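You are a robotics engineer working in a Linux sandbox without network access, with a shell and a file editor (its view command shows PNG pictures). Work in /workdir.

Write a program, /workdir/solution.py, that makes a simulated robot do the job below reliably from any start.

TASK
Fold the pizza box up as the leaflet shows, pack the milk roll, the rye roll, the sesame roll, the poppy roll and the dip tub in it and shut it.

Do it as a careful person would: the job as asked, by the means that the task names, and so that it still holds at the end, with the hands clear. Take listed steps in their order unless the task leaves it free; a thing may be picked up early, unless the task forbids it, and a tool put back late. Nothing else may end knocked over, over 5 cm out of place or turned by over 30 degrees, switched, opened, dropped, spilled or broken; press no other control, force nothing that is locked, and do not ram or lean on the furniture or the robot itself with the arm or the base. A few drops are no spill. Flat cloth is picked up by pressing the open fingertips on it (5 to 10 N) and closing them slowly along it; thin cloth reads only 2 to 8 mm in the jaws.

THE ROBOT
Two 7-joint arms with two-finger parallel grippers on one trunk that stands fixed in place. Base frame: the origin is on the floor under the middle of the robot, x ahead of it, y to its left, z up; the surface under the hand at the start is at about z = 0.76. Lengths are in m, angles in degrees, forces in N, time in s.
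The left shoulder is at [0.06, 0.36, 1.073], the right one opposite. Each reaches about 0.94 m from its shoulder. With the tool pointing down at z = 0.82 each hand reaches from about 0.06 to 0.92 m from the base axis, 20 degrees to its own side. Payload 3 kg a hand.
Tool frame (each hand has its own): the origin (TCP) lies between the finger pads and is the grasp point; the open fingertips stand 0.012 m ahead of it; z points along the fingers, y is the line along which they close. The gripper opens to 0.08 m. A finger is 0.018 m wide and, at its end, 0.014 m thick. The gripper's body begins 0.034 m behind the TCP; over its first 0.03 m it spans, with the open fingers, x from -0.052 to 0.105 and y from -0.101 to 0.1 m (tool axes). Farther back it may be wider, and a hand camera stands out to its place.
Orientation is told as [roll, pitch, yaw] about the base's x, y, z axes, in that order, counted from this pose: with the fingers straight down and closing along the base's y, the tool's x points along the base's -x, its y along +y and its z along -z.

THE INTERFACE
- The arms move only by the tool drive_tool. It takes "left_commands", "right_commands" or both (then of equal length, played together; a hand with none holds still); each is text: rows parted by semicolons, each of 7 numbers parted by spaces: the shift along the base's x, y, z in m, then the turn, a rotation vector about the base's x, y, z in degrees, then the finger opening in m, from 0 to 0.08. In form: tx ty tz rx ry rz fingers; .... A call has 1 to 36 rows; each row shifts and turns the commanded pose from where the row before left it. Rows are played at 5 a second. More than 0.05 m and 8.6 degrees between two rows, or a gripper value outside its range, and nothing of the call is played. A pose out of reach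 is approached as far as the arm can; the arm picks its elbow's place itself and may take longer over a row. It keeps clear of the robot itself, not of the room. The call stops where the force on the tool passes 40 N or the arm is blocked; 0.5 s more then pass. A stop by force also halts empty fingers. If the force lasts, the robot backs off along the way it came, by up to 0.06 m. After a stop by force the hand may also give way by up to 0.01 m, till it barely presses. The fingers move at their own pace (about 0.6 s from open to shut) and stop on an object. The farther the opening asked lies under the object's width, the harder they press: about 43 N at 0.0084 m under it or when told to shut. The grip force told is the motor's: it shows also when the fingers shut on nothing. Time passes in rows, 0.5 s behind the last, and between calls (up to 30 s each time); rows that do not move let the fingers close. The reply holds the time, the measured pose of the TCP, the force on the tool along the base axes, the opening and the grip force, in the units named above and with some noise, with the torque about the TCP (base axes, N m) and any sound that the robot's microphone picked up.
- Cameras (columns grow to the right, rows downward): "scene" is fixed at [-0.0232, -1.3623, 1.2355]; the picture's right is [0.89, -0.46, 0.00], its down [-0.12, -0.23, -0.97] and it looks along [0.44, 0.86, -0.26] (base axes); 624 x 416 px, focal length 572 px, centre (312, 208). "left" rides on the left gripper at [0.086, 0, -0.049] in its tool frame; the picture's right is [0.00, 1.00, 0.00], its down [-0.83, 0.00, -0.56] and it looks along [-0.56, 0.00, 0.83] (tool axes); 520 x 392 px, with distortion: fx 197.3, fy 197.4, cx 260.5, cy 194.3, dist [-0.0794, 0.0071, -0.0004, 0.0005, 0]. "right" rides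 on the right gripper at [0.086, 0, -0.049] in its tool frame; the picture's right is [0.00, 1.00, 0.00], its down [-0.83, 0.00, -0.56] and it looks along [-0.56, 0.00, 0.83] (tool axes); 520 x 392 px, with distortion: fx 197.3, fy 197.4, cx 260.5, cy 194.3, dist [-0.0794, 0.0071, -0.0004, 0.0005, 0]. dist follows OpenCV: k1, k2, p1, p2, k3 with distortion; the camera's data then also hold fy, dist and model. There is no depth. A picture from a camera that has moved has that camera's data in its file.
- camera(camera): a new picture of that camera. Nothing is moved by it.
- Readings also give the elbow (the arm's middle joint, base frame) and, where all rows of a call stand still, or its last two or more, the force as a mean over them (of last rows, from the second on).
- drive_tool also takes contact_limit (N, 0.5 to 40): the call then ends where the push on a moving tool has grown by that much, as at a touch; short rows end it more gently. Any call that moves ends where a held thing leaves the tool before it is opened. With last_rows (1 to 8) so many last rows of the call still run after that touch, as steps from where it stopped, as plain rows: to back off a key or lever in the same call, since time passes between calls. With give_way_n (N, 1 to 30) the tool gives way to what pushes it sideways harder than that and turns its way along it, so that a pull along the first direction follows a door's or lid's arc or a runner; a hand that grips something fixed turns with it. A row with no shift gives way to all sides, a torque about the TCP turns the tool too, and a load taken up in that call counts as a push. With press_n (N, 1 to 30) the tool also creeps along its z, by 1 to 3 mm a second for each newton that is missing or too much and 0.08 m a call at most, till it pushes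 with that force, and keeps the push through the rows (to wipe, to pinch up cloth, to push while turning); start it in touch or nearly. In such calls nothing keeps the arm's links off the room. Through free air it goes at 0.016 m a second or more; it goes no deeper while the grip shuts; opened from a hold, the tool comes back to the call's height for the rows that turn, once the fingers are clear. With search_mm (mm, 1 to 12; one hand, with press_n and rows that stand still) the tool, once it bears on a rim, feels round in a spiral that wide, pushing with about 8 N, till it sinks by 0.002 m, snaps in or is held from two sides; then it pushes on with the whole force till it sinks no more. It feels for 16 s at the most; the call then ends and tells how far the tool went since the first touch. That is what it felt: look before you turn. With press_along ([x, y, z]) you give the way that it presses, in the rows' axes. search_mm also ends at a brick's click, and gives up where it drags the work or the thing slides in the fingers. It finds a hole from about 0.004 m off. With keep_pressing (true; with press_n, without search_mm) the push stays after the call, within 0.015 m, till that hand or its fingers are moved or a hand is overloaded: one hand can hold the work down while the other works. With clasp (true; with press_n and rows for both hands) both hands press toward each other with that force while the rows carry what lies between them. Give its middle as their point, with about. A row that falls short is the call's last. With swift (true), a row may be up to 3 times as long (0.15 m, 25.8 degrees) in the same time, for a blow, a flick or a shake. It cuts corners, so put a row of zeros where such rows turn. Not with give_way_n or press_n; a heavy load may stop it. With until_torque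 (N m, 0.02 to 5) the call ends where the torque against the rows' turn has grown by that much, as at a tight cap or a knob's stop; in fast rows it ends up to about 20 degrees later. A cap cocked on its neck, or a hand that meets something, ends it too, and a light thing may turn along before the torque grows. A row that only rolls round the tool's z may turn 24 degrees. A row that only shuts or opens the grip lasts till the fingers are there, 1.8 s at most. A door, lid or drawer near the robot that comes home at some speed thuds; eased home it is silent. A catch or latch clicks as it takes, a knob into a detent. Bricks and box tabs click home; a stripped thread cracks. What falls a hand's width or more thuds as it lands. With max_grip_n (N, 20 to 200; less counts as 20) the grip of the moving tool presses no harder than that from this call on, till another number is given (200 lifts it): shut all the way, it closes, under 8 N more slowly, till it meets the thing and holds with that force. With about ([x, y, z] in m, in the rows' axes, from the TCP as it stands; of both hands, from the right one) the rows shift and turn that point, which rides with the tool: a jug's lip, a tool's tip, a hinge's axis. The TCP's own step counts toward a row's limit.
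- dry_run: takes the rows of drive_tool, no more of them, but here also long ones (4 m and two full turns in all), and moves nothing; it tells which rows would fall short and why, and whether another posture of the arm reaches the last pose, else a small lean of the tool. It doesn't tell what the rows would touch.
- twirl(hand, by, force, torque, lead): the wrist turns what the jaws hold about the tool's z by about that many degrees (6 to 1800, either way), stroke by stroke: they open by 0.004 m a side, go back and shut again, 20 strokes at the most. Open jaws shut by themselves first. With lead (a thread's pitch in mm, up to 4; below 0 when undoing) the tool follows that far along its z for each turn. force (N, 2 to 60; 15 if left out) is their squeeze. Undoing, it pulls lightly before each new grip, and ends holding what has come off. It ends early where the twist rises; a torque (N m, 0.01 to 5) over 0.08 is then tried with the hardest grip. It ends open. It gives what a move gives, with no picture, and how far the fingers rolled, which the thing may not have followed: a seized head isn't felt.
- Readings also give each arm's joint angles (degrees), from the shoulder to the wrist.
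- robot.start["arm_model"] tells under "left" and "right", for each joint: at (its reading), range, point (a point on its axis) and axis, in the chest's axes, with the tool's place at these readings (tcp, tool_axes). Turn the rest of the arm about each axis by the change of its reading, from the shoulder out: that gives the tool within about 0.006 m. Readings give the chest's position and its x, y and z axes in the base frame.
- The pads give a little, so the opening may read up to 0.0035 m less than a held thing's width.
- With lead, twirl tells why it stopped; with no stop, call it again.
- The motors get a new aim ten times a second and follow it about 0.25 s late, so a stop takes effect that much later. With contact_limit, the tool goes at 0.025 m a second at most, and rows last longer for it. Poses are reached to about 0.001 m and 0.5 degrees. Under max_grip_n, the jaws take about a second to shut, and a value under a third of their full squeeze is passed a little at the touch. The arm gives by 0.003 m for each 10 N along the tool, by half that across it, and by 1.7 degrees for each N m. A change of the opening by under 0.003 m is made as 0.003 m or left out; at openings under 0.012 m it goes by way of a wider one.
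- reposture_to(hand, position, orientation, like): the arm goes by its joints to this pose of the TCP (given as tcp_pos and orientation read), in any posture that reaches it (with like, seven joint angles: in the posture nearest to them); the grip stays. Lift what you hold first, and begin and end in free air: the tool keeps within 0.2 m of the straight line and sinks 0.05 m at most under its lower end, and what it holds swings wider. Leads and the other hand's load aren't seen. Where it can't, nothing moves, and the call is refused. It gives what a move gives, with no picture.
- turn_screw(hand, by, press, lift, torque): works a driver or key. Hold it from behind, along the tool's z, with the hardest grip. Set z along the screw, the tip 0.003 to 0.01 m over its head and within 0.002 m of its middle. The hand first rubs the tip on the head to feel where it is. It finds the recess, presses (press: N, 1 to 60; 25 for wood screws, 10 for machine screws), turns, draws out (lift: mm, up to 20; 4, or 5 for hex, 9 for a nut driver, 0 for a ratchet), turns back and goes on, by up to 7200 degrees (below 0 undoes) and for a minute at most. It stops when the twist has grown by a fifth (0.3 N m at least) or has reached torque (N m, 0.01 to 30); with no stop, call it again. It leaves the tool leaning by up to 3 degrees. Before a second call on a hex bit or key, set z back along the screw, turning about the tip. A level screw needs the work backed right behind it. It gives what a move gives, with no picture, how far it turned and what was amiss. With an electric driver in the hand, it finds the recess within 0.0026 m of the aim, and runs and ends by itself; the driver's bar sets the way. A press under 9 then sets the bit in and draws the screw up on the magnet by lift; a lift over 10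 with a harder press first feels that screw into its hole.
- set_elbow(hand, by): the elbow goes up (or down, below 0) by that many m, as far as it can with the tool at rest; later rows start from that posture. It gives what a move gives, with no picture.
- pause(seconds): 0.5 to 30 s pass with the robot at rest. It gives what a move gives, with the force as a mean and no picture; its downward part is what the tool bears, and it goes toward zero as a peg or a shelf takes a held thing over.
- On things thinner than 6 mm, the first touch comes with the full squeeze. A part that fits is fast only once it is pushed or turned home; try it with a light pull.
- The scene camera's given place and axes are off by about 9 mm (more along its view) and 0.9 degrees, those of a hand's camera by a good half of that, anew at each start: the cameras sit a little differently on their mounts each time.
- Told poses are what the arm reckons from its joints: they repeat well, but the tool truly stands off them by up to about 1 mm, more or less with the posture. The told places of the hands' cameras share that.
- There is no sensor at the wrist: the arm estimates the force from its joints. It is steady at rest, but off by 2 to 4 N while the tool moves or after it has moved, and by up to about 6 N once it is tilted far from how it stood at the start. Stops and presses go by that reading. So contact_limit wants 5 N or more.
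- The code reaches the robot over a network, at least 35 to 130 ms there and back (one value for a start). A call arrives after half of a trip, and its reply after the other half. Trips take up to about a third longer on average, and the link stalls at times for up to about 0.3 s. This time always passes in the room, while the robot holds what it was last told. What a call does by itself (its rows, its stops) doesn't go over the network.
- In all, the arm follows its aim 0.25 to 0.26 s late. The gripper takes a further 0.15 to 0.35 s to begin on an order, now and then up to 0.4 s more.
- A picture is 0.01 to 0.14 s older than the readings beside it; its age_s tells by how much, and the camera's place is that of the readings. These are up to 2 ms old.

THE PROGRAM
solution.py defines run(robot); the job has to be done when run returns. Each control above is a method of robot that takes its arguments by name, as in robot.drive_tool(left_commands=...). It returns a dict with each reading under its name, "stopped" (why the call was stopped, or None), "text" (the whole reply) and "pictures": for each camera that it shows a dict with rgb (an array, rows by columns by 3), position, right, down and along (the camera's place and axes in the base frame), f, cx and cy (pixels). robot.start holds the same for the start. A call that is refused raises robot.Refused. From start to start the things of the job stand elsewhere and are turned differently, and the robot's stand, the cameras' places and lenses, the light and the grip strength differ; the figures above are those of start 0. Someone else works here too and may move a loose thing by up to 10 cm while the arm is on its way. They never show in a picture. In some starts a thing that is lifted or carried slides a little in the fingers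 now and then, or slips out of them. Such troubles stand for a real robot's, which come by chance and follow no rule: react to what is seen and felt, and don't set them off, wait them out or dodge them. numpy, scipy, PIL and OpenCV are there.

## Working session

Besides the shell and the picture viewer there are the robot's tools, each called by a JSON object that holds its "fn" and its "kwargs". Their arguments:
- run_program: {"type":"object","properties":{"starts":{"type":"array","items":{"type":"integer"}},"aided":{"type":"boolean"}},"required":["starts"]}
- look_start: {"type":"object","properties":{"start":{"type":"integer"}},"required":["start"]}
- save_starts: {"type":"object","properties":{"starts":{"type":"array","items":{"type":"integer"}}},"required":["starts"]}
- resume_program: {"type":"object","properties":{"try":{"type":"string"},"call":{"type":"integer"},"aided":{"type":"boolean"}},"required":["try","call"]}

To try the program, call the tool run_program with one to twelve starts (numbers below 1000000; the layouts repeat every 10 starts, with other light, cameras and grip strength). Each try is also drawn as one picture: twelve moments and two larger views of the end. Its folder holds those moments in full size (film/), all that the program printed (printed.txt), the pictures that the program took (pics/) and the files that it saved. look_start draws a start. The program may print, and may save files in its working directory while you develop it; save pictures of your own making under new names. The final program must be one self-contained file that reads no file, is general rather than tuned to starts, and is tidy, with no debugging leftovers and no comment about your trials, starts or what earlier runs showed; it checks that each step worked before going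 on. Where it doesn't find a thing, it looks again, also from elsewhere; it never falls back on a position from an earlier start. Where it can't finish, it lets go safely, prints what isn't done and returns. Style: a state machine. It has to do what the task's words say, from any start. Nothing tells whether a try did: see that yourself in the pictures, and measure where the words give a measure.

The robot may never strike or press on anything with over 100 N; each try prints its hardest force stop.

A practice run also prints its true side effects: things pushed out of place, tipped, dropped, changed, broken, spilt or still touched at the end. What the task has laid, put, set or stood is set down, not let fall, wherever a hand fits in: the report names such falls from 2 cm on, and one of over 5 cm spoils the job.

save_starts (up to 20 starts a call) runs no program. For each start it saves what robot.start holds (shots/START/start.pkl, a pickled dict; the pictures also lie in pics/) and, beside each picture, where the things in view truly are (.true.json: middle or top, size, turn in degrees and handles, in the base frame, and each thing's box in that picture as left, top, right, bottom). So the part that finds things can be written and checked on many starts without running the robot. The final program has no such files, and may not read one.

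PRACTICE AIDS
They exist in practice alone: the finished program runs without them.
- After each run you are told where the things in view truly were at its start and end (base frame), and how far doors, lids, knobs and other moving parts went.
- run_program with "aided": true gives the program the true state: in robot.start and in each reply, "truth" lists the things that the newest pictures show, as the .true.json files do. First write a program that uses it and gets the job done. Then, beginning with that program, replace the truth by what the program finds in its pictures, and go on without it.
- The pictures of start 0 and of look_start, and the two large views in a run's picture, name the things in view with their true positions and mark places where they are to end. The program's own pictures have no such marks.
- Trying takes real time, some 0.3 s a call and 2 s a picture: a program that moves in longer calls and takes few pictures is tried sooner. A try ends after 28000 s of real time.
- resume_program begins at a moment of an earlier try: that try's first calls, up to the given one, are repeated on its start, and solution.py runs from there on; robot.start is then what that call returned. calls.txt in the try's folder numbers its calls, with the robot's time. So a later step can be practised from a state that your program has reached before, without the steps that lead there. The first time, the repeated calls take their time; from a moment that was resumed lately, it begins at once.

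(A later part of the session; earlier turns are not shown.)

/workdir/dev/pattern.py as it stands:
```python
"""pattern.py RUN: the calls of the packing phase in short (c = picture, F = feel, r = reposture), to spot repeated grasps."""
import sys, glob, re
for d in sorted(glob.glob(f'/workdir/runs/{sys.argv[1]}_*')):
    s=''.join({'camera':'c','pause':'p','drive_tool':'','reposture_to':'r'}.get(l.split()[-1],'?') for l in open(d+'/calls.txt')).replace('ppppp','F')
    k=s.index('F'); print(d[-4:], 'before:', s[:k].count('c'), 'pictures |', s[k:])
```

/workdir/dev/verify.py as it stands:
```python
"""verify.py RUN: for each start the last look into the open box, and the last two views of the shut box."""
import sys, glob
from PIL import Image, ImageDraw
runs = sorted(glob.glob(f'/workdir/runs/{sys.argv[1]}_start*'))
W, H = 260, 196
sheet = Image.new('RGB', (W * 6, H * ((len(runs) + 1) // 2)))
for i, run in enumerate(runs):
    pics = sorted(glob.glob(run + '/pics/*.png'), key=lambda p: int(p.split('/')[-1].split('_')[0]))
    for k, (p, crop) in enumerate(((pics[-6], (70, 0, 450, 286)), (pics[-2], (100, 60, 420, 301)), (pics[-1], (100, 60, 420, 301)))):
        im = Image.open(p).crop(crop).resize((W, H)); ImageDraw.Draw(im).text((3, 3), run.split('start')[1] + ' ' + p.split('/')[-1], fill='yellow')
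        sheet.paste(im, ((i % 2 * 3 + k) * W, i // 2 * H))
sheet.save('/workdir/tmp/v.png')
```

View /workdir/tmp/v.png

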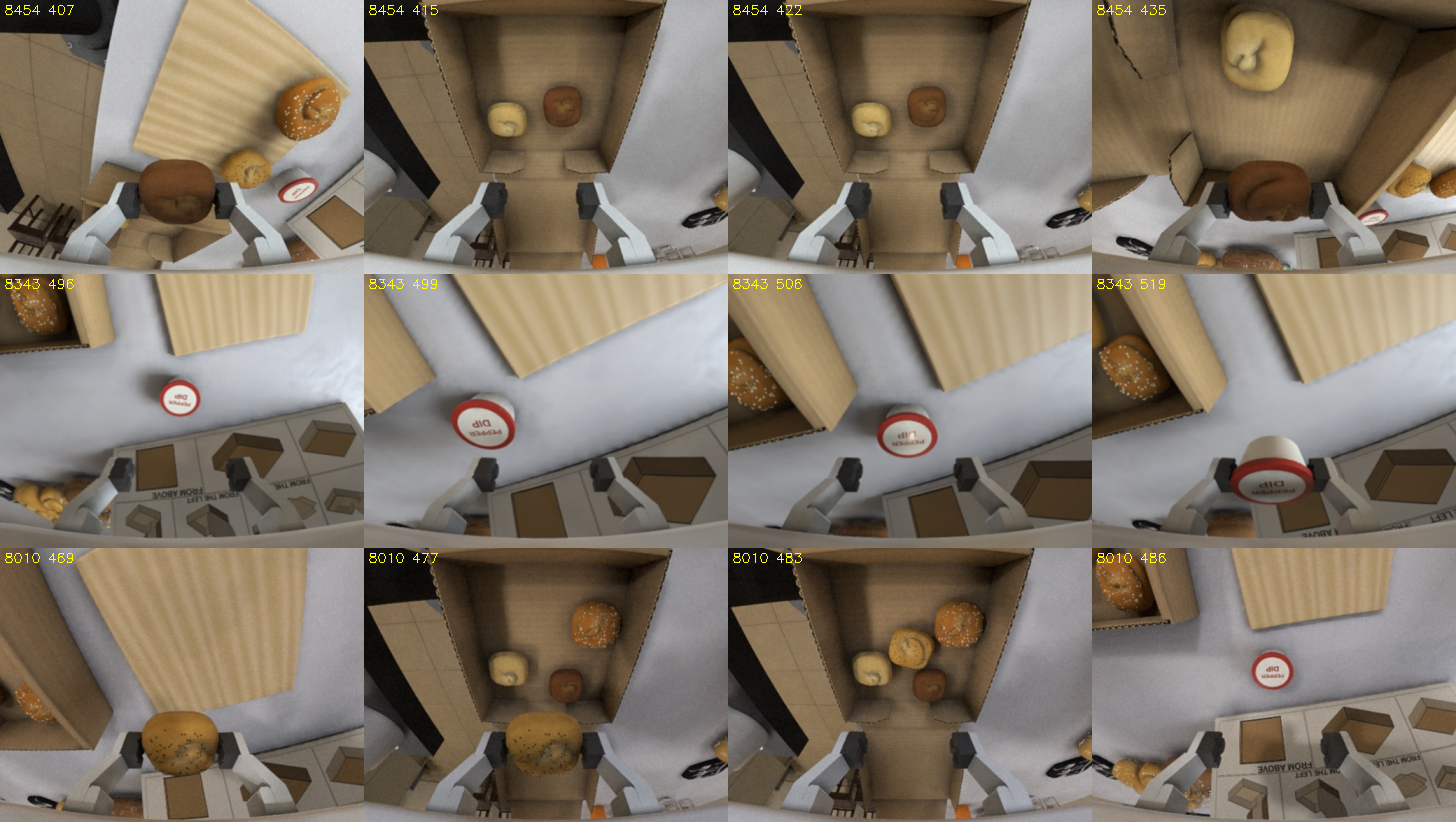

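```bash
cd /workdir; md5sum solution.py tmp/solution_v10.py
```

```text
26ae14edc6f449f5d4b17c43bd8baa68  solution.py
26ae14edc6f449f5d4b17c43bd8baa68  tmp/solution_v10.py
```

{"fn": "run_program", "kwargs": {"starts": [9100,9211,9322,9433,9544,9655,9766,9877,9988,9099]}}

```text
start 9100: the program ran to its end; ended at 945 s after 524 calls; force stops 0; side effects: none; picture: runs/160_start9100/film.png
truly, at the start (base frame, m): pizza box middle [0.604, -0.254, 0.761], turned -178.0 degrees; milk roll middle [0.475, 0.113, 0.782], turned -80.0 degrees; pizza box inside top [0.604, -0.256, 0.763], turned -178.0 degrees; rye roll middle [0.489, 0.03, 0.781], turned -55.0 degrees; sesame roll middle [0.56, 0.127, 0.781], turned -30.0 degrees; poppy roll middle [0.574, 0.044, 0.781], turned -5.0 degrees; dip tub middle [0.669, 0.04, 0.773], turned -88.0 degrees; bread board middle [0.525, 0.078, 0.764], turned -80.0 degrees; pizza box left side middle [0.722, -0.25, 0.761], turned to 0.0 degrees (shut 90.0, open 0.0); pizza box front wall middle [0.6, -0.131, 0.761], turned to -0.0 degrees (shut 90.0, open 0.0); pizza box back wall middle [0.608, -0.378, 0.761], turned to -0.0 degrees (shut 90.0, open 0.0); pizza box left front ear middle [0.718, -0.128, 0.761], turned to -0.0 degrees (shut 90.0, open 0.0); pizza box wall top middle [0.599, -0.101, 0.761], turned to -0.0 degrees (shut 90.0, open 0.0); pizza box right side middle [0.486, -0.258, 0.761], turned to 0.0 degrees (shut 90.0, open 0.0); pizza box left back ear middle [0.726, -0.373, 0.761], turned to 0.0 degrees (shut 90.0, open 0.0); pizza box inner wall middle [0.598, -0.072, 0.761], turned to -0.0 degrees (shut 90.0, open 0.0)
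truly, at the end (base frame, m): pizza box wall top middle [0.519, -0.05, 0.815], turned to 87.8 degrees (shut 90.0, open 0.0); pizza box lid middle [0.52, -0.15, 0.814], turned to 92.8 degrees (shut 90.0, open 0.0); pizza box lid flap middle [0.519, -0.058, 0.791], turned to 87.0 degrees (shut 90.0, open 0.0); pizza box inner wall middle [0.519, -0.053, 0.789], turned to 91.5 degrees (shut 90.0, open 0.0); pizza box front wall middle [0.519, -0.046, 0.788], turned to 89.5 degrees (shut 90.0, open 0.0); pizza box right lid wing middle [0.433, -0.147, 0.793], turned to 91.7 degrees (shut 90.0, open 0.0); pizza box right side middle [0.428, -0.144, 0.788], turned to 89.5 degrees (shut 90.0, open 0.0); pizza box left side middle [0.611, -0.143, 0.788], turned to 89.6 degrees (shut 90.0, open 0.0); pizza box back wall middle [0.52, -0.241, 0.788], turned to 87.6 degrees (shut 90.0, open 0.0); bread board middle [0.525, 0.078, 0.764], turned -80.0 degrees; pizza box leaflet middle [0.829, 0.158, 0.893], turned -79.0 degrees
truly, parts that move: pizza box left side turns from 90 (shut) to 0 (open) degrees: 0 at the start, -0.1 to 156.4 on the way, 89.6 at the end; pizza box front wall turns from 90 (shut) to 0 (open) degrees: -0 at the start, -0.1 to 90.5 on the way, 89.5 at the end; pizza box back wall turns from 90 (shut) to 0 (open) degrees: -0 at the start, -1.5 to 90.5 on the way, 87.6 at the end; pizza box left front ear turns from 90 (shut) to 0 (open) degrees: -0 at the start, -63.6 to 162.7 on the way, 89.6 at the end; pizza box wall top turns from 90 (shut) to 0 (open) degrees: -0 at the start, -0 to 97.1 on the way, 87.8 at the end; pizza box right side turns from 90 (shut) to 0 (open) degrees: 0 at the start, 0 to 155.4 on the way, 89.5 at the end; pizza box left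 back ear turns from 90 (shut) to 0 (open) degrees: 0 at the start, -55.5 to 161.5 on the way, 89.5 at the end; pizza box inner wall turns from 90 (shut) to 0 (open) degrees: -0 at the start, -0 to 110 on the way, 91.5 at the end

start 9211: the program ran to its end; ended at 928 s after 496 calls; force stops 0; side effects: none; picture: runs/160_start9211/film.png
truly, at the start (base frame, m): pizza box middle [0.627, -0.154, 0.761], turned 165.0 degrees; milk roll middle [0.487, 0.222, 0.782], turned -90.0 degrees; pizza box inside top [0.626, -0.155, 0.763], turned 165.0 degrees; rye roll middle [0.487, 0.138, 0.781], turned -65.0 degrees; sesame roll middle [0.573, 0.222, 0.781], turned -40.0 degrees; poppy roll middle [0.573, 0.138, 0.781], turned -15.0 degrees; dip tub middle [0.671, 0.109, 0.773], turned -81.0 degrees; pizza box right side middle [0.513, -0.124, 0.761], turned to 0.0 degrees (shut 90.0, open 0.0); bread board middle [0.53, 0.18, 0.764], turned -90.0 degrees; pizza box right back ear middle [0.482, -0.243, 0.761], turned to 0.0 degrees (shut 90.0, open 0.0); pizza box leaflet middle [0.83, 0.26, 0.893], turned -75.0 degrees; pizza box right front ear middle [0.543, -0.005, 0.761], turned to -0.0 degrees (shut 90.0, open 0.0); pizza box back wall middle [0.596, -0.273, 0.761], turned to -0.0 degrees (shut 90.0, open 0.0); pizza box front wall middle [0.658, -0.034, 0.761], turned to -0.0 degrees (shut 90.0, open 0.0); pizza box wall top middle [0.665, -0.005, 0.761], turned to -0.0 degrees (shut 90.0, open 0.0); pizza box left side middle [0.741, -0.183, 0.761], turned to 0.0 degrees (shut 90.0, open 0.0)
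truly, at the end (base frame, m): pizza box wall top middle [0.518, -0.011, 0.815], turned to 88.6 degrees (shut 90.0, open 0.0); pizza box lid middle [0.518, -0.111, 0.814], turned to 92.9 degrees (shut 90.0, open 0.0); pizza box lid flap middle [0.518, -0.019, 0.79], turned to 86.8 degrees (shut 90.0, open 0.0); pizza box inner wall middle [0.518, -0.015, 0.789], turned to 90.7 degrees (shut 90.0, open 0.0); pizza box front wall middle [0.518, -0.007, 0.788], turned to 89.5 degrees (shut 90.0, open 0.0); pizza box right lid wing middle [0.432, -0.108, 0.793], turned to 92.0 degrees (shut 90.0, open 0.0); pizza box right side middle [0.427, -0.105, 0.788], turned to 89.8 degrees (shut 90.0, open 0.0); pizza box left lid wing middle [0.605, -0.108, 0.793], turned to 91.4 degrees (shut 90.0, open 0.0); pizza box left side middle [0.61, -0.104, 0.788], turned to 89.7 degrees (shut 90.0, open 0.0); pizza box back wall middle [0.519, -0.202, 0.788], turned to 87.7 degrees (shut 90.0, open 0.0); bread board middle [0.53, 0.18, 0.764], turned -90.0 degrees
truly, parts that move: pizza box right side turns from 90 (shut) to 0 (open) degrees: 0 at the start, 0 to 155.4 on the way, 89.8 at the end; pizza box right back ear turns from 90 (shut) to 0 (open) degrees: 0 at the start, -60.2 to 161.9 on the way, 89.5 at the end; pizza box right front ear turns from 90 (shut) to 0 (open) degrees: -0 at the start, -53 to 163.1 on the way, 89.6 at the end; pizza box back wall turns from 90 (shut) to 0 (open) degrees: -0 at the start, -0.1 to 90.5 on the way, 87.7 at the end; pizza box front wall turns from 90 (shut) to 0 (open) degrees: -0 at the start, -0.6 to 90.5 on the way, 89.5 at the end; pizza box wall top turns from 90 (shut) to 0 (open) degrees: -0 at the start, -0 to 97.7 on the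 way, 88.6 at the end; pizza box left side turns from 90 (shut) to 0 (open) degrees: 0 at the start, -0.1 to 156.6 on the way, 89.7 at the end; pizza box inner wall turns from 90 (shut) to 0 (open) degrees: -0 at the start, -0 to 111.8 on the way, 90.7 at the end

start 9322: the program ran to its end; ended at 937 s after 498 calls; force stops 0; side effects: none; picture: runs/160_start9322/film.png
truly, at the start (base frame, m): pizza box middle [0.549, -0.22, 0.761], turned -157.0 degrees; milk roll middle [0.437, 0.172, 0.782], turned -90.0 degrees; pizza box inside top [0.55, -0.222, 0.763], turned -157.0 degrees; rye roll middle [0.437, 0.088, 0.781], turned -65.0 degrees; sesame roll middle [0.523, 0.172, 0.781], turned -40.0 degrees; poppy roll middle [0.523, 0.088, 0.781], turned -15.0 degrees; dip tub middle [0.621, 0.085, 0.773], turned -82.0 degrees; pizza box leaflet middle [0.78, 0.21, 0.893], turned -75.0 degrees; bread board middle [0.48, 0.13, 0.764], turned -90.0 degrees; pizza box right side middle [0.44, -0.267, 0.761], turned to 0.0 degrees (shut 90.0, open 0.0); pizza box right front ear middle [0.392, -0.154, 0.761], turned to -0.0 degrees (shut 90.0, open 0.0); pizza box front wall middle [0.5, -0.107, 0.761], turned to -0.0 degrees (shut 90.0, open 0.0); pizza box wall top middle [0.489, -0.079, 0.761], turned to -0.0 degrees (shut 90.0, open 0.0); pizza box right back ear middle [0.489, -0.379, 0.761], turned to 0.0 degrees (shut 90.0, open 0.0); pizza box back wall middle [0.598, -0.333, 0.761], turned to -0.0 degrees (shut 90.0, open 0.0); pizza box inner wall middle [0.477, -0.052, 0.761], turned to -0.0 degrees (shut 90.0, open 0.0)
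truly, at the end (base frame, m): pizza box wall top middle [0.507, -0.01, 0.815], turned to 88.0 degrees (shut 90.0, open 0.0); pizza box lid middle [0.507, -0.111, 0.813], turned to 93.1 degrees (shut 90.0, open 0.0); pizza box lid flap middle [0.507, -0.018, 0.79], turned to 86.6 degrees (shut 90.0, open 0.0); pizza box inner wall middle [0.507, -0.014, 0.789], turned to 91.3 degrees (shut 90.0, open 0.0); pizza box front wall middle [0.507, -0.007, 0.788], turned to 89.5 degrees (shut 90.0, open 0.0); pizza box right lid wing middle [0.42, -0.108, 0.792], turned to 91.4 degrees (shut 90.0, open 0.0); pizza box left lid wing middle [0.593, -0.107, 0.792], turned to 91.9 degrees (shut 90.0, open 0.0); pizza box right side middle [0.415, -0.104, 0.788], turned to 89.7 degrees (shut 90.0, open 0.0); pizza box left side middle [0.598, -0.104, 0.788], turned to 89.8 degrees (shut 90.0, open 0.0); pizza box back wall middle [0.507, -0.201, 0.788], turned to 87.7 degrees (shut 90.0, open 0.0); bread board middle [0.48, 0.13, 0.764], turned -90.0 degrees; pizza box leaflet middle [0.78, 0.21, 0.893], turned -75.0 degrees
truly, parts that move: pizza box right side turns from 90 (shut) to 0 (open) degrees: 0 at the start, 0 to 155.3 on the way, 89.7 at the end; pizza box right front ear turns from 90 (shut) to 0 (open) degrees: -0 at the start, -52.5 to 162 on the way, 89.6 at the end; pizza box front wall turns from 90 (shut) to 0 (open) degrees: -0 at the start, -0.2 to 90.5 on the way, 89.5 at the end; pizza box wall top turns from 90 (shut) to 0 (open) degrees: -0 at the start, -0 to 97.1 on the way, 88 at the end; pizza box right back ear turns from 90 (shut) to 0 (open) degrees: 0 at the start, -60 to 161.6 on the way, 89.5 at the end; pizza box back wall turns from 90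 (shut) to 0 (open) degrees: -0 at the start, -0.1 to 90.5 on the way, 87.7 at the end; pizza box inner wall turns from 90 (shut) to 0 (open) degrees: -0 at the start, -0 to 109 on the way, 91.3 at the end; pizza box left side turns from 90 (shut) to 0 (open) degrees: 0 at the start, -0.1 to 156.3 on the way, 89.8 at the end

start 9433: the program ran to its end; ended at 941 s after 531 calls; force stops 0; side effects: none; picture: runs/160_start9433/film.png
truly, at the start (base frame, m): pizza box middle [0.608, -0.288, 0.761], turned -171.0 degrees; milk roll middle [0.47, 0.145, 0.782], turned -77.0 degrees; pizza box inside top [0.608, -0.29, 0.763], turned -171.0 degrees; rye roll middle [0.488, 0.063, 0.781], turned -52.0 degrees; sesame roll middle [0.554, 0.164, 0.781], turned -27.0 degrees; poppy roll middle [0.572, 0.082, 0.781], turned -2.0 degrees; dip tub middle [0.671, 0.062, 0.773], turned -99.0 degrees; bread board middle [0.521, 0.114, 0.764], turned -77.0 degrees; pizza box leaflet middle [0.83, 0.16, 0.893], turned -75.0 degrees; pizza box right front ear middle [0.472, -0.186, 0.761], turned to -0.0 degrees (shut 90.0, open 0.0); pizza box front wall middle [0.588, -0.167, 0.761], turned to -0.0 degrees (shut 90.0, open 0.0); pizza box wall top middle [0.583, -0.137, 0.761], turned to -0.0 degrees (shut 90.0, open 0.0); pizza box right side middle [0.491, -0.307, 0.761], turned to 0.0 degrees (shut 90.0, open 0.0); pizza box inner wall middle [0.579, -0.108, 0.761], turned to -0.0 degrees (shut 90.0, open 0.0); pizza box left front ear middle [0.705, -0.148, 0.761], turned to -0.0 degrees (shut 90.0, open 0.0); pizza box left side middle [0.725, -0.269, 0.761], turned to 0.0 degrees (shut 90.0, open 0.0)
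truly, at the end (base frame, m): pizza box wall top middle [0.518, -0.019, 0.815], turned to 87.9 degrees (shut 90.0, open 0.0); pizza box lid middle [0.518, -0.119, 0.813], turned to 93.4 degrees (shut 90.0, open 0.0); pizza box lid flap middle [0.518, -0.027, 0.789], turned to 86.4 degrees (shut 90.0, open 0.0); pizza box inner wall middle [0.518, -0.022, 0.789], turned to 91.3 degrees (shut 90.0, open 0.0); pizza box front wall middle [0.518, -0.015, 0.788], turned to 89.5 degrees (shut 90.0, open 0.0); pizza box right lid wing middle [0.431, -0.116, 0.792], turned to 91.3 degrees (shut 90.0, open 0.0); pizza box right side middle [0.426, -0.112, 0.788], turned to 89.9 degrees (shut 90.0, open 0.0); pizza box left lid wing middle [0.604, -0.116, 0.792], turned to 91.5 degrees (shut 90.0, open 0.0); pizza box left side middle [0.61, -0.112, 0.788], turned to 89.8 degrees (shut 90.0, open 0.0); pizza box back wall middle [0.518, -0.21, 0.788], turned to 87.7 degrees (shut 90.0, open 0.0); bread board middle [0.524, 0.115, 0.764], turned -77.0 degrees; pizza box leaflet middle [0.83, 0.16, 0.893], turned -75.0 degrees
truly, parts that move: pizza box right front ear turns from 90 (shut) to 0 (open) degrees: -0 at the start, -52.7 to 164.2 on the way, 89.6 at the end; pizza box front wall turns from 90 (shut) to 0 (open) degrees: -0 at the start, -0.4 to 90.5 on the way, 89.5 at the end; pizza box wall top turns from 90 (shut) to 0 (open) degrees: -0 at the start, -0 to 97.3 on the way, 87.9 at the end; pizza box right side turns from 90 (shut) to 0 (open) degrees: 0 at the start, 0 to 155.2 on the way, 89.9 at the end; pizza box inner wall turns from 90 (shut) to 0 (open) degrees: -0 at the start, -0 to 112.9 on the way, 91.3 at the end; pizza box left front ear turns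 from 90 (shut) to 0 (open) degrees: -0 at the start, -63.3 to 163.5 on the way, 89.6 at the end; pizza box left side turns from 90 (shut) to 0 (open) degrees: 0 at the start, -0.1 to 156.4 on the way, 89.8 at the end; pizza box right back ear turns from 90 (shut) to 0 (open) degrees: 0 at the start, -59.5 to 162.9 on the way, 89.5 at the end

start 9544: the program ran to its end; ended at 908 s after 492 calls; force stops 0; side effects: none; picture: runs/160_start9544/film.png
truly, at the start (base frame, m): pizza box middle [0.563, -0.32, 0.761], turned -164.0 degrees; milk roll middle [0.487, 0.072, 0.782], turned -90.0 degrees; pizza box inside top [0.564, -0.322, 0.763], turned -164.0 degrees; rye roll middle [0.487, -0.012, 0.781], turned -65.0 degrees; sesame roll middle [0.573, 0.072, 0.781], turned -40.0 degrees; poppy roll middle [0.573, -0.012, 0.781], turned -15.0 degrees; dip tub middle [0.666, -0.011, 0.773], turned -77.0 degrees; pizza box leaflet middle [0.83, 0.11, 0.893], turned -75.0 degrees; bread board middle [0.53, 0.03, 0.764], turned -90.0 degrees; pizza box back wall middle [0.596, -0.439, 0.761], turned to -0.0 degrees (shut 90.0, open 0.0); pizza box right back ear middle [0.483, -0.47, 0.761], turned to 0.0 degrees (shut 90.0, open 0.0); pizza box right side middle [0.449, -0.352, 0.761], turned to 0.0 degrees (shut 90.0, open 0.0); pizza box left back ear middle [0.71, -0.406, 0.761], turned to 0.0 degrees (shut 90.0, open 0.0); pizza box left side middle [0.677, -0.288, 0.761], turned to 0.0 degrees (shut 90.0, open 0.0); pizza box lid middle [0.628, -0.552, 0.761], turned to 0.0 degrees (shut 90.0, open 0.0); pizza box front wall middle [0.53, -0.201, 0.761], turned to -0.0 degrees (shut 90.0, open 0.0)
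truly, at the end (base frame, m): pizza box wall top middle [0.52, -0.09, 0.815], turned to 87.4 degrees (shut 90.0, open 0.0); pizza box lid middle [0.52, -0.191, 0.814], turned to 92.9 degrees (shut 90.0, open 0.0); pizza box lid flap middle [0.52, -0.099, 0.791], turned to 86.9 degrees (shut 90.0, open 0.0); pizza box inner wall middle [0.52, -0.094, 0.789], turned to 91.8 degrees (shut 90.0, open 0.0); pizza box front wall middle [0.52, -0.087, 0.788], turned to 89.5 degrees (shut 90.0, open 0.0); pizza box right lid wing middle [0.433, -0.187, 0.793], turned to 91.1 degrees (shut 90.0, open 0.0); pizza box right side middle [0.428, -0.183, 0.788], turned to 89.8 degrees (shut 90.0, open 0.0); pizza box left lid wing middle [0.606, -0.188, 0.793], turned to 91.9 degrees (shut 90.0, open 0.0); pizza box left side middle [0.611, -0.184, 0.788], turned to 90.1 degrees (shut 90.0, open 0.0); pizza box back wall middle [0.52, -0.281, 0.788], turned to 87.7 degrees (shut 90.0, open 0.0); bread board middle [0.53, 0.03, 0.764], turned -90.0 degrees; pizza box leaflet middle [0.83, 0.11, 0.893], turned -75.0 degrees
truly, parts that move: pizza box back wall turns from 90 (shut) to 0 (open) degrees: -0 at the start, -0.1 to 90.5 on the way, 87.7 at the end; pizza box right back ear turns from 90 (shut) to 0 (open) degrees: 0 at the start, -60.3 to 162.6 on the way, 89.5 at the end; pizza box right side turns from 90 (shut) to 0 (open) degrees: 0 at the start, 0 to 155.4 on the way, 89.8 at the end; pizza box left back ear turns from 90 (shut) to 0 (open) degrees: 0 at the start, -55.5 to 162.9 on the way, 89.5 at the end; pizza box left side turns from 90 (shut) to 0 (open) degrees: 0 at the start, -0.1 to 156.7 on the way, 90.1 at the end; pizza box lid turns from 90 (shut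) to 0 (open) degrees: 0 at the start, -2.1 to 92.9 on the way, 92.9 at the end; pizza box front wall turns from 90 (shut) to 0 (open) degrees: -0 at the start, -0.2 to 90.5 on the way, 89.5 at the end; pizza box right lid wing turns from 90 (shut) to 0 (open) degrees: 0 at the start, 0 to 172 on the way, 91.1 at the end

start 9655: the program ran to its end; ended at 937 s after 507 calls; force stops 0; side effects: none; picture: runs/160_start9655/film.png
truly, at the start (base frame, m): pizza box middle [0.717, -0.247, 0.761], turned -176.0 degrees; milk roll middle [0.582, 0.175, 0.782], turned -87.0 degrees; pizza box inside top [0.717, -0.248, 0.763], turned -176.0 degrees; rye roll middle [0.587, 0.092, 0.781], turned -62.0 degrees; sesame roll middle [0.668, 0.18, 0.781], turned -37.0 degrees; poppy roll middle [0.672, 0.096, 0.781], turned -12.0 degrees; dip tub middle [0.775, 0.09, 0.773], turned -90.0 degrees; bread board middle [0.627, 0.136, 0.764], turned -87.0 degrees; pizza box right side middle [0.599, -0.256, 0.761], turned to 0.0 degrees (shut 90.0, open 0.0); pizza box right front ear middle [0.59, -0.133, 0.761], turned to -0.0 degrees (shut 90.0, open 0.0); pizza box right back ear middle [0.608, -0.378, 0.761], turned to 0.0 degrees (shut 90.0, open 0.0); pizza box front wall middle [0.707, -0.124, 0.761], turned to -0.0 degrees (shut 90.0, open 0.0); pizza box wall top middle [0.705, -0.094, 0.761], turned to -0.0 degrees (shut 90.0, open 0.0); pizza box inner wall middle [0.703, -0.065, 0.761], turned to -0.0 degrees (shut 90.0, open 0.0); pizza box leaflet middle [0.93, 0.21, 0.893], turned -75.0 degrees
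truly, at the end (base frame, m): pizza box wall top middle [0.617, -0.008, 0.815], turned to 88.3 degrees (shut 90.0, open 0.0); pizza box lid middle [0.618, -0.109, 0.811], turned to 94.3 degrees (shut 90.0, open 0.0); pizza box inner wall middle [0.617, -0.012, 0.789], turned to 91.2 degrees (shut 90.0, open 0.0); pizza box lid flap middle [0.617, -0.016, 0.786], turned to 85.2 degrees (shut 90.0, open 0.0); pizza box front wall middle [0.617, -0.005, 0.788], turned to 89.5 degrees (shut 90.0, open 0.0); pizza box right lid wing middle [0.531, -0.106, 0.79], turned to 91.6 degrees (shut 90.0, open 0.0); pizza box right side middle [0.526, -0.102, 0.788], turned to 89.8 degrees (shut 90.0, open 0.0); pizza box left lid wing middle [0.704, -0.106, 0.79], turned to 91.8 degrees (shut 90.0, open 0.0); pizza box left side middle [0.709, -0.101, 0.788], turned to 90.1 degrees (shut 90.0, open 0.0); pizza box back wall middle [0.618, -0.199, 0.788], turned to 87.7 degrees (shut 90.0, open 0.0); bread board middle [0.627, 0.136, 0.764], turned -87.0 degrees; pizza box leaflet middle [0.93, 0.21, 0.893], turned -75.0 degrees
truly, parts that move: pizza box right side turns from 90 (shut) to 0 (open) degrees: 0 at the start, 0 to 155.3 on the way, 89.8 at the end; pizza box right front ear turns from 90 (shut) to 0 (open) degrees: -0 at the start, -52.4 to 162.9 on the way, 89.6 at the end; pizza box right back ear turns from 90 (shut) to 0 (open) degrees: 0 at the start, -59.9 to 161.9 on the way, 89.5 at the end; pizza box front wall turns from 90 (shut) to 0 (open) degrees: -0 at the start, -0.4 to 90.5 on the way, 89.5 at the end; pizza box wall top turns from 90 (shut) to 0 (open) degrees: -0 at the start, -0 to 97.7 on the way, 88.3 at the end; pizza box inner wall turns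 from 90 (shut) to 0 (open) degrees: -0 at the start, -0 to 110.7 on the way, 91.2 at the end; pizza box back wall turns from 90 (shut) to 0 (open) degrees: -0 at the start, -1.5 to 90.5 on the way, 87.7 at the end; pizza box right lid wing turns from 90 (shut) to 0 (open) degrees: 0 at the start, 0 to 172 on the way, 91.6 at the end

start 9766: the program ran to its end; ended at 919 s after 514 calls; force stops 0; side effects: none; picture: runs/160_start9766/film.png
truly, at the start (base frame, m): pizza box middle [0.552, -0.187, 0.761], turned 150.0 degrees; milk roll middle [0.435, 0.242, 0.782], turned -88.0 degrees; pizza box inside top [0.551, -0.189, 0.763], turned 150.0 degrees; rye roll middle [0.439, 0.158, 0.781], turned -63.0 degrees; sesame roll middle [0.521, 0.246, 0.781], turned -38.0 degrees; poppy roll middle [0.525, 0.162, 0.781], turned -13.0 degrees; dip tub middle [0.625, 0.14, 0.773], turned -90.0 degrees; bread board middle [0.48, 0.202, 0.764], turned -88.0 degrees; pizza box leaflet middle [0.78, 0.26, 0.893], turned -75.0 degrees; pizza box left side middle [0.655, -0.246, 0.761], turned to 0.0 degrees (shut 90.0, open 0.0); pizza box left front ear middle [0.715, -0.139, 0.761], turned to -0.0 degrees (shut 90.0, open 0.0); pizza box front wall middle [0.613, -0.08, 0.761], turned to -0.0 degrees (shut 90.0, open 0.0); pizza box left back ear middle [0.595, -0.352, 0.761], turned to 0.0 degrees (shut 90.0, open 0.0); pizza box wall top middle [0.628, -0.054, 0.761], turned to -0.0 degrees (shut 90.0, open 0.0); pizza box back wall middle [0.491, -0.295, 0.761], turned to -0.0 degrees (shut 90.0, open 0.0); pizza box inner wall middle [0.642, -0.028, 0.761], turned to -0.0 degrees (shut 90.0, open 0.0)
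truly, at the end (base frame, m): pizza box wall top middle [0.507, -0.01, 0.815], turned to 88.5 degrees (shut 90.0, open 0.0); pizza box lid middle [0.506, -0.11, 0.814], turned to 92.7 degrees (shut 90.0, open 0.0); pizza box lid flap middle [0.507, -0.018, 0.791], turned to 87.0 degrees (shut 90.0, open 0.0); pizza box inner wall middle [0.507, -0.014, 0.789], turned to 90.8 degrees (shut 90.0, open 0.0); pizza box front wall middle [0.507, -0.007, 0.788], turned to 89.5 degrees (shut 90.0, open 0.0); pizza box right lid wing middle [0.42, -0.107, 0.793], turned to 91.6 degrees (shut 90.0, open 0.0); pizza box right side middle [0.415, -0.103, 0.788], turned to 89.8 degrees (shut 90.0, open 0.0); pizza box left side middle [0.598, -0.104, 0.788], turned to 90.2 degrees (shut 90.0, open 0.0); pizza box back wall middle [0.506, -0.201, 0.788], turned to 87.6 degrees (shut 90.0, open 0.0); bread board middle [0.48, 0.202, 0.764], turned -88.0 degrees; pizza box leaflet middle [0.78, 0.26, 0.893], turned -75.0 degrees
truly, parts that move: pizza box left side turns from 90 (shut) to 0 (open) degrees: 0 at the start, -0.1 to 156.3 on the way, 90.2 at the end; pizza box left front ear turns from 90 (shut) to 0 (open) degrees: -0 at the start, -63.1 to 163.5 on the way, 89.6 at the end; pizza box front wall turns from 90 (shut) to 0 (open) degrees: -0 at the start, -0.3 to 90.5 on the way, 89.5 at the end; pizza box left back ear turns from 90 (shut) to 0 (open) degrees: 0 at the start, -54.5 to 162.2 on the way, 89.5 at the end; pizza box wall top turns from 90 (shut) to 0 (open) degrees: -0 at the start, -0 to 97.2 on the way, 88.5 at the end; pizza box back wall turns from 90 (shut) to 0 (open) degrees: -0 at the start, -0.1 to 90.5 on the way, 87.6 at the end; pizza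 box inner wall turns from 90 (shut) to 0 (open) degrees: -0 at the start, -0 to 109.3 on the way, 90.8 at the end; pizza box right front ear turns from 90 (shut) to 0 (open) degrees: -0 at the start, -52.8 to 161.4 on the way, 89.6 at the end

start 9877: the program ran to its end; ended at 964 s after 518 calls; force stops 0; side effects: none; picture: runs/160_start9877/film.png
truly, at the start (base frame, m): pizza box middle [0.586, -0.151, 0.761], turned -171.0 degrees; milk roll middle [0.487, 0.222, 0.782], turned -90.0 degrees; pizza box inside top [0.587, -0.153, 0.763], turned -171.0 degrees; rye roll middle [0.487, 0.138, 0.781], turned -65.0 degrees; sesame roll middle [0.573, 0.222, 0.781], turned -40.0 degrees; poppy roll middle [0.573, 0.138, 0.781], turned -15.0 degrees; dip tub middle [0.667, 0.129, 0.773], turned -85.0 degrees; bread board middle [0.53, 0.18, 0.764], turned -90.0 degrees; pizza box back wall middle [0.606, -0.273, 0.761], turned to -0.0 degrees (shut 90.0, open 0.0); pizza box right back ear middle [0.49, -0.291, 0.761], turned to 0.0 degrees (shut 90.0, open 0.0); pizza box right side middle [0.47, -0.17, 0.761], turned to 0.0 degrees (shut 90.0, open 0.0); pizza box left back ear middle [0.723, -0.253, 0.761], turned to 0.0 degrees (shut 90.0, open 0.0); pizza box left side middle [0.703, -0.132, 0.761], turned to 0.0 degrees (shut 90.0, open 0.0); pizza box lid middle [0.626, -0.389, 0.761], turned to 0.0 degrees (shut 90.0, open 0.0); pizza box right lid wing middle [0.52, -0.41, 0.761], turned to 0.0 degrees (shut 90.0, open 0.0); pizza box left lid wing middle [0.733, -0.375, 0.761], turned to 0.0 degrees (shut 90.0, open 0.0)
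truly, at the end (base frame, m): pizza box wall top middle [0.518, -0.011, 0.815], turned to 88.9 degrees (shut 90.0, open 0.0); pizza box lid middle [0.517, -0.112, 0.814], turned to 92.9 degrees (shut 90.0, open 0.0); pizza box lid flap middle [0.518, -0.02, 0.791], turned to 86.9 degrees (shut 90.0, open 0.0); pizza box inner wall middle [0.518, -0.015, 0.789], turned to 90.4 degrees (shut 90.0, open 0.0); pizza box front wall middle [0.518, -0.008, 0.788], turned to 89.5 degrees (shut 90.0, open 0.0); pizza box right lid wing middle [0.431, -0.108, 0.793], turned to 91.5 degrees (shut 90.0, open 0.0); pizza box right side middle [0.426, -0.104, 0.788], turned to 89.5 degrees (shut 90.0, open 0.0); pizza box left lid wing middle [0.603, -0.11, 0.793], turned to 92.0 degrees (shut 90.0, open 0.0); pizza box left side middle [0.609, -0.106, 0.788], turned to 89.6 degrees (shut 90.0, open 0.0); pizza box back wall middle [0.516, -0.203, 0.788], turned to 87.6 degrees (shut 90.0, open 0.0); bread board middle [0.53, 0.18, 0.764], turned -90.0 degrees
truly, parts that move: pizza box back wall turns from 90 (shut) to 0 (open) degrees: -0 at the start, -0.1 to 90.5 on the way, 87.6 at the end; pizza box right back ear turns from 90 (shut) to 0 (open) degrees: 0 at the start, -59.9 to 162 on the way, 89.5 at the end; pizza box right side turns from 90 (shut) to 0 (open) degrees: 0 at the start, 0 to 155.3 on the way, 89.5 at the end; pizza box left back ear turns from 90 (shut) to 0 (open) degrees: 0 at the start, -54.9 to 161.8 on the way, 89.5 at the end; pizza box left side turns from 90 (shut) to 0 (open) degrees: 0 at the start, -0.1 to 156.3 on the way, 89.6 at the end; pizza box lid turns from 90 (shut) to 0 (open) degrees: 0 at the start, -1.8 to 92.9 on the way,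 92.9 at the end; pizza box right lid wing turns from 90 (shut) to 0 (open) degrees: 0 at the start, 0 to 172 on the way, 91.5 at the end; pizza box left lid wing turns from 90 (shut) to 0 (open) degrees: 0 at the start, 0 to 172 on the way, 92 at the end

start 9988: the program ran to its end; ended at 910 s after 485 calls; force stops 0; side effects: none; picture: runs/160_start9988/film.png
truly, at the start (base frame, m): pizza box middle [0.614, -0.149, 0.761], turned -175.0 degrees; milk roll middle [0.479, 0.215, 0.782], turned -83.0 degrees; pizza box inside top [0.614, -0.15, 0.763], turned -175.0 degrees; rye roll middle [0.49, 0.132, 0.781], turned -58.0 degrees; sesame roll middle [0.564, 0.226, 0.781], turned -33.0 degrees; poppy roll middle [0.575, 0.143, 0.781], turned -8.0 degrees; dip tub middle [0.668, 0.147, 0.773], turned -91.0 degrees; pizza box right side middle [0.496, -0.158, 0.761], turned to 0.0 degrees (shut 90.0, open 0.0); pizza box front wall middle [0.603, -0.026, 0.761], turned to -0.0 degrees (shut 90.0, open 0.0); pizza box right front ear middle [0.486, -0.036, 0.761], turned to -0.0 degrees (shut 90.0, open 0.0); pizza box back wall middle [0.624, -0.271, 0.761], turned to -0.0 degrees (shut 90.0, open 0.0); pizza box wall top middle [0.601, 0.004, 0.761], turned to -0.0 degrees (shut 90.0, open 0.0); pizza box right back ear middle [0.506, -0.28, 0.761], turned to 0.0 degrees (shut 90.0, open 0.0); pizza box leaflet middle [0.83, 0.26, 0.893], turned -75.0 degrees; pizza box left side middle [0.731, -0.139, 0.761], turned to 0.0 degrees (shut 90.0, open 0.0); pizza box inner wall middle [0.599, 0.033, 0.761], turned to -0.0 degrees (shut 90.0, open 0.0)
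truly, at the end (base frame, m): pizza box wall top middle [0.518, -0.01, 0.815], turned to 87.6 degrees (shut 90.0, open 0.0); pizza box lid middle [0.518, -0.111, 0.813], turned to 93.1 degrees (shut 90.0, open 0.0); pizza box lid flap middle [0.518, -0.018, 0.79], turned to 86.7 degrees (shut 90.0, open 0.0); pizza box inner wall middle [0.518, -0.014, 0.789], turned to 91.6 degrees (shut 90.0, open 0.0); pizza box front wall middle [0.518, -0.007, 0.788], turned to 89.5 degrees (shut 90.0, open 0.0); pizza box right lid wing middle [0.432, -0.108, 0.792], turned to 91.3 degrees (shut 90.0, open 0.0); pizza box left lid wing middle [0.605, -0.107, 0.792], turned to 91.9 degrees (shut 90.0, open 0.0); pizza box right side middle [0.427, -0.104, 0.788], turned to 89.7 degrees (shut 90.0, open 0.0); pizza box left side middle [0.61, -0.103, 0.788], turned to 89.7 degrees (shut 90.0, open 0.0); pizza box back wall middle [0.518, -0.201, 0.788], turned to 87.7 degrees (shut 90.0, open 0.0); bread board middle [0.527, 0.179, 0.764], turned -83.0 degrees
truly, parts that move: pizza box right side turns from 90 (shut) to 0 (open) degrees: 0 at the start, 0 to 155.4 on the way, 89.7 at the end; pizza box front wall turns from 90 (shut) to 0 (open) degrees: -0 at the start, -0.3 to 90.5 on the way, 89.5 at the end; pizza box right front ear turns from 90 (shut) to 0 (open) degrees: -0 at the start, -52.7 to 162.4 on the way, 89.6 at the end; pizza box back wall turns from 90 (shut) to 0 (open) degrees: -0 at the start, -0.1 to 90.5 on the way, 87.7 at the end; pizza box wall top turns from 90 (shut) to 0 (open) degrees: -0 at the start, -0 to 97.6 on the way, 87.6 at the end; pizza box right back ear turns from 90 (shut) to 0 (open) degrees: 0 at the start, -60.3 to 162.3 on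 the way, 89.5 at the end; pizza box left side turns from 90 (shut) to 0 (open) degrees: 0 at the start, -0.1 to 156.3 on the way, 89.7 at the end; pizza box inner wall turns from 90 (shut) to 0 (open) degrees: -0 at the start, -0 to 111.2 on the way, 91.6 at the end

start 9099: the program ran to its end; ended at 914 s after 512 calls; force stops 0; side effects: none; picture: runs/160_start9099/film.png
truly, at the start (base frame, m): pizza box middle [0.676, -0.15, 0.761], turned -165.0 degrees; milk roll middle [0.584, 0.204, 0.782], turned -92.0 degrees; pizza box inside top [0.676, -0.152, 0.763], turned -165.0 degrees; rye roll middle [0.581, 0.12, 0.781], turned -67.0 degrees; sesame roll middle [0.67, 0.201, 0.781], turned -42.0 degrees; poppy roll middle [0.667, 0.117, 0.781], turned -17.0 degrees; dip tub middle [0.766, 0.131, 0.773], turned -91.0 degrees; bread board middle [0.626, 0.161, 0.764], turned -92.0 degrees; pizza box right side middle [0.562, -0.182, 0.761], turned to 0.0 degrees (shut 90.0, open 0.0); pizza box right front ear middle [0.529, -0.064, 0.761], turned to -0.0 degrees (shut 90.0, open 0.0); pizza box front wall middle [0.643, -0.032, 0.761], turned to -0.0 degrees (shut 90.0, open 0.0); pizza box right back ear middle [0.594, -0.3, 0.761], turned to 0.0 degrees (shut 90.0, open 0.0); pizza box inner wall middle [0.627, 0.026, 0.761], turned to -0.0 degrees (shut 90.0, open 0.0); pizza box wall top middle [0.635, -0.003, 0.761], turned to -0.0 degrees (shut 90.0, open 0.0); pizza box back wall middle [0.708, -0.269, 0.761], turned to -0.0 degrees (shut 90.0, open 0.0); pizza box left side middle [0.79, -0.119, 0.761], turned to 0.0 degrees (shut 90.0, open 0.0)
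truly, at the end (base frame, m): pizza box middle [0.617, -0.106, 0.761], turned -180.0 degrees; pizza box wall top middle [0.617, -0.013, 0.815], turned to 87.6 degrees (shut 90.0, open 0.0); pizza box lid middle [0.617, -0.113, 0.814], turned to 92.9 degrees (shut 90.0, open 0.0); pizza box lid flap middle [0.617, -0.021, 0.791], turned to 86.9 degrees (shut 90.0, open 0.0); pizza box inner wall middle [0.617, -0.016, 0.789], turned to 91.6 degrees (shut 90.0, open 0.0); pizza box front wall middle [0.617, -0.009, 0.788], turned to 89.5 degrees (shut 90.0, open 0.0); pizza box right side middle [0.526, -0.106, 0.788], turned to 89.6 degrees (shut 90.0, open 0.0); pizza box left side middle [0.709, -0.106, 0.788], turned to 89.7 degrees (shut 90.0, open 0.0); pizza box back wall middle [0.617, -0.204, 0.788], turned to 87.6 degrees (shut 90.0, open 0.0); bread board middle [0.626, 0.161, 0.764], turned -92.0 degrees
truly, parts that move: pizza box right side turns from 90 (shut) to 0 (open) degrees: 0 at the start, 0 to 155.5 on the way, 89.6 at the end; pizza box right front ear turns from 90 (shut) to 0 (open) degrees: -0 at the start, -53 to 161.7 on the way, 89.6 at the end; pizza box front wall turns from 90 (shut) to 0 (open) degrees: -0 at the start, -0.6 to 90.5 on the way, 89.5 at the end; pizza box right back ear turns from 90 (shut) to 0 (open) degrees: 0 at the start, -60.4 to 161.8 on the way, 89.5 at the end; pizza box inner wall turns from 90 (shut) to 0 (open) degrees: -0 at the start, -0 to 111.8 on the way, 91.6 at the end; pizza box wall top turns from 90 (shut) to 0 (open) degrees: -0 at the start, -0 to 97.8 on the way, 87.6 at the end; pizza box back wall turns from 90 (shut) to 0 (open) degrees: -0 at the start, -0.1 to 90.5 on the way, 87.6 at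 the end; pizza box left side turns from 90 (shut) to 0 (open) degrees: 0 at the start, -0.1 to 156.4 on the way, 89.7 at the end
```

```bash
cd /workdir && md5sum solution.py && python dev/verify.py 160; python dev/pattern.py 160
```

```text
26ae14edc6f449f5d4b17c43bd8baa68  solution.py
9099 before: 36 pictures | FFFFcFcccFFcFcccFFFcFcccFFFcFcccFcFcrrccrcrrcc
9100 before: 35 pictures | FFFFcFcccFFcFcccccFFFFcFcccFFFcFcccFcFcrrccrcrrcc
9211 before: 36 pictures | FFFcFcccFcFcccFFFcFcccFFFFcFcccFcFcrrccrcrrcc
9322 before: 36 pictures | FFFFcFcccFcFcccFFFcFcccFFFcFcccFcFcrrccrcrrcc
9433 before: 36 pictures | FFFcFcccFcFcccFFFcFcccFFcFcccccccccFrccFcccFcFcrrccrcrrcc
9544 before: 36 pictures | FFFcFcccFFcFcccFFcFcccFFFcFcccFcFcrrccrcrrcc
9655 before: 35 pictures | FFFcFcccFFcFcccFFFcFcccFFFcFcccFcFcrrccrcrrcc
9766 before: 37 pictures | FFFFcFcccFFcFcccFFFcFcccFFFcFcccFcFcrrccrcrrcc
9877 before: 36 pictures | FFFcFcccFFcFcccFFFFcFcccFFFcFcccFcFcrrccrcrrcc
9988 before: 35 pictures | FFFcFcccFFcFcccFFFcFcccFFFcFcccFcFcrrccrcrrcc
```

View /workdir/tmp/v.png

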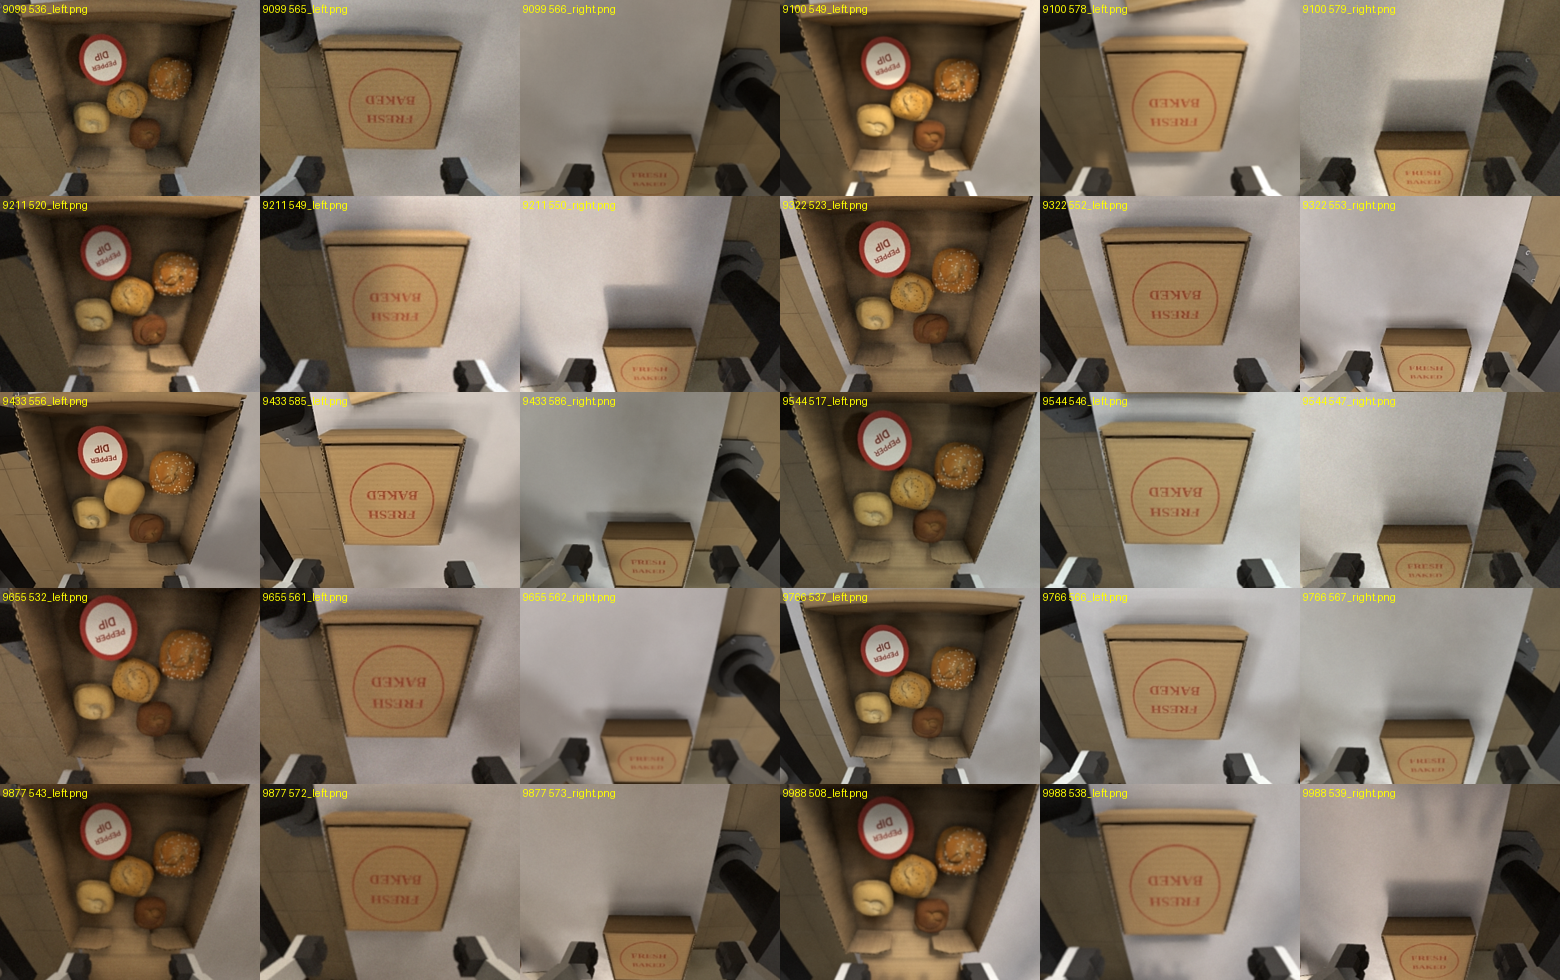

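```bash
cd /workdir && cat dev/pattern.py; cat dev/verify.py; ls; ls -d runs/160* 2>/dev/null; ls -d */160* 2>/dev/null
```

```text
"""pattern.py RUN: the calls of the packing phase in short (c = picture, F = feel, r = reposture), to spot repeated grasps."""
import sys, glob, re
for d in sorted(glob.glob(f'/workdir/runs/{sys.argv[1]}_*')):
    s=''.join({'camera':'c','pause':'p','drive_tool':'','reposture_to':'r'}.get(l.split()[-1],'?') for l in open(d+'/calls.txt')).replace('ppppp','F')
    k=s.index('F'); print(d[-4:], 'before:', s[:k].count('c'), 'pictures |', s[k:])
"""verify.py RUN: for each start the last look into the open box, and the last two views of the shut box."""
import sys, glob
from PIL import Image, ImageDraw
runs = sorted(glob.glob(f'/workdir/runs/{sys.argv[1]}_start*'))
W, H = 260, 196
sheet = Image.new('RGB', (W * 6, H * ((len(runs) + 1) // 2)))
for i, run in enumerate(runs):
    pics = sorted(glob.glob(run + '/pics/*.png'), key=lambda p: int(p.split('/')[-1].split('_')[0]))
    for k, (p, crop) in enumerate(((pics[-6], (70, 0, 450, 286)), (pics[-2], (100, 60, 420, 301)), (pics[-1], (100, 60, 420, 301)))):
        im = Image.open(p).crop(crop).resize((W, H)); ImageDraw.Draw(im).text((3, 3), run.split('start')[1] + ' ' + p.split('/')[-1], fill='yellow')
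        sheet.paste(im, ((i % 2 * 3 + k) * W, i // 2 * H))
sheet.save('/workdir/tmp/v.png')
cat.py
dev
fin
mk.py
mk.sh
pics
runs
shots
show.sh
solution.py
start0
tmp
runs/160_start9099
runs/160_start9100
runs/160_start9211
runs/160_start9322
runs/160_start9433
runs/160_start9544
runs/160_start9655
runs/160_start9766
runs/160_start9877
runs/160_start9988
runs/160_start9099
runs/160_start9100
runs/160_start9211
runs/160_start9322
runs/160_start9433
runs/160_start9544
runs/160_start9655
runs/160_start9766
runs/160_start9877
runs/160_start9988
```

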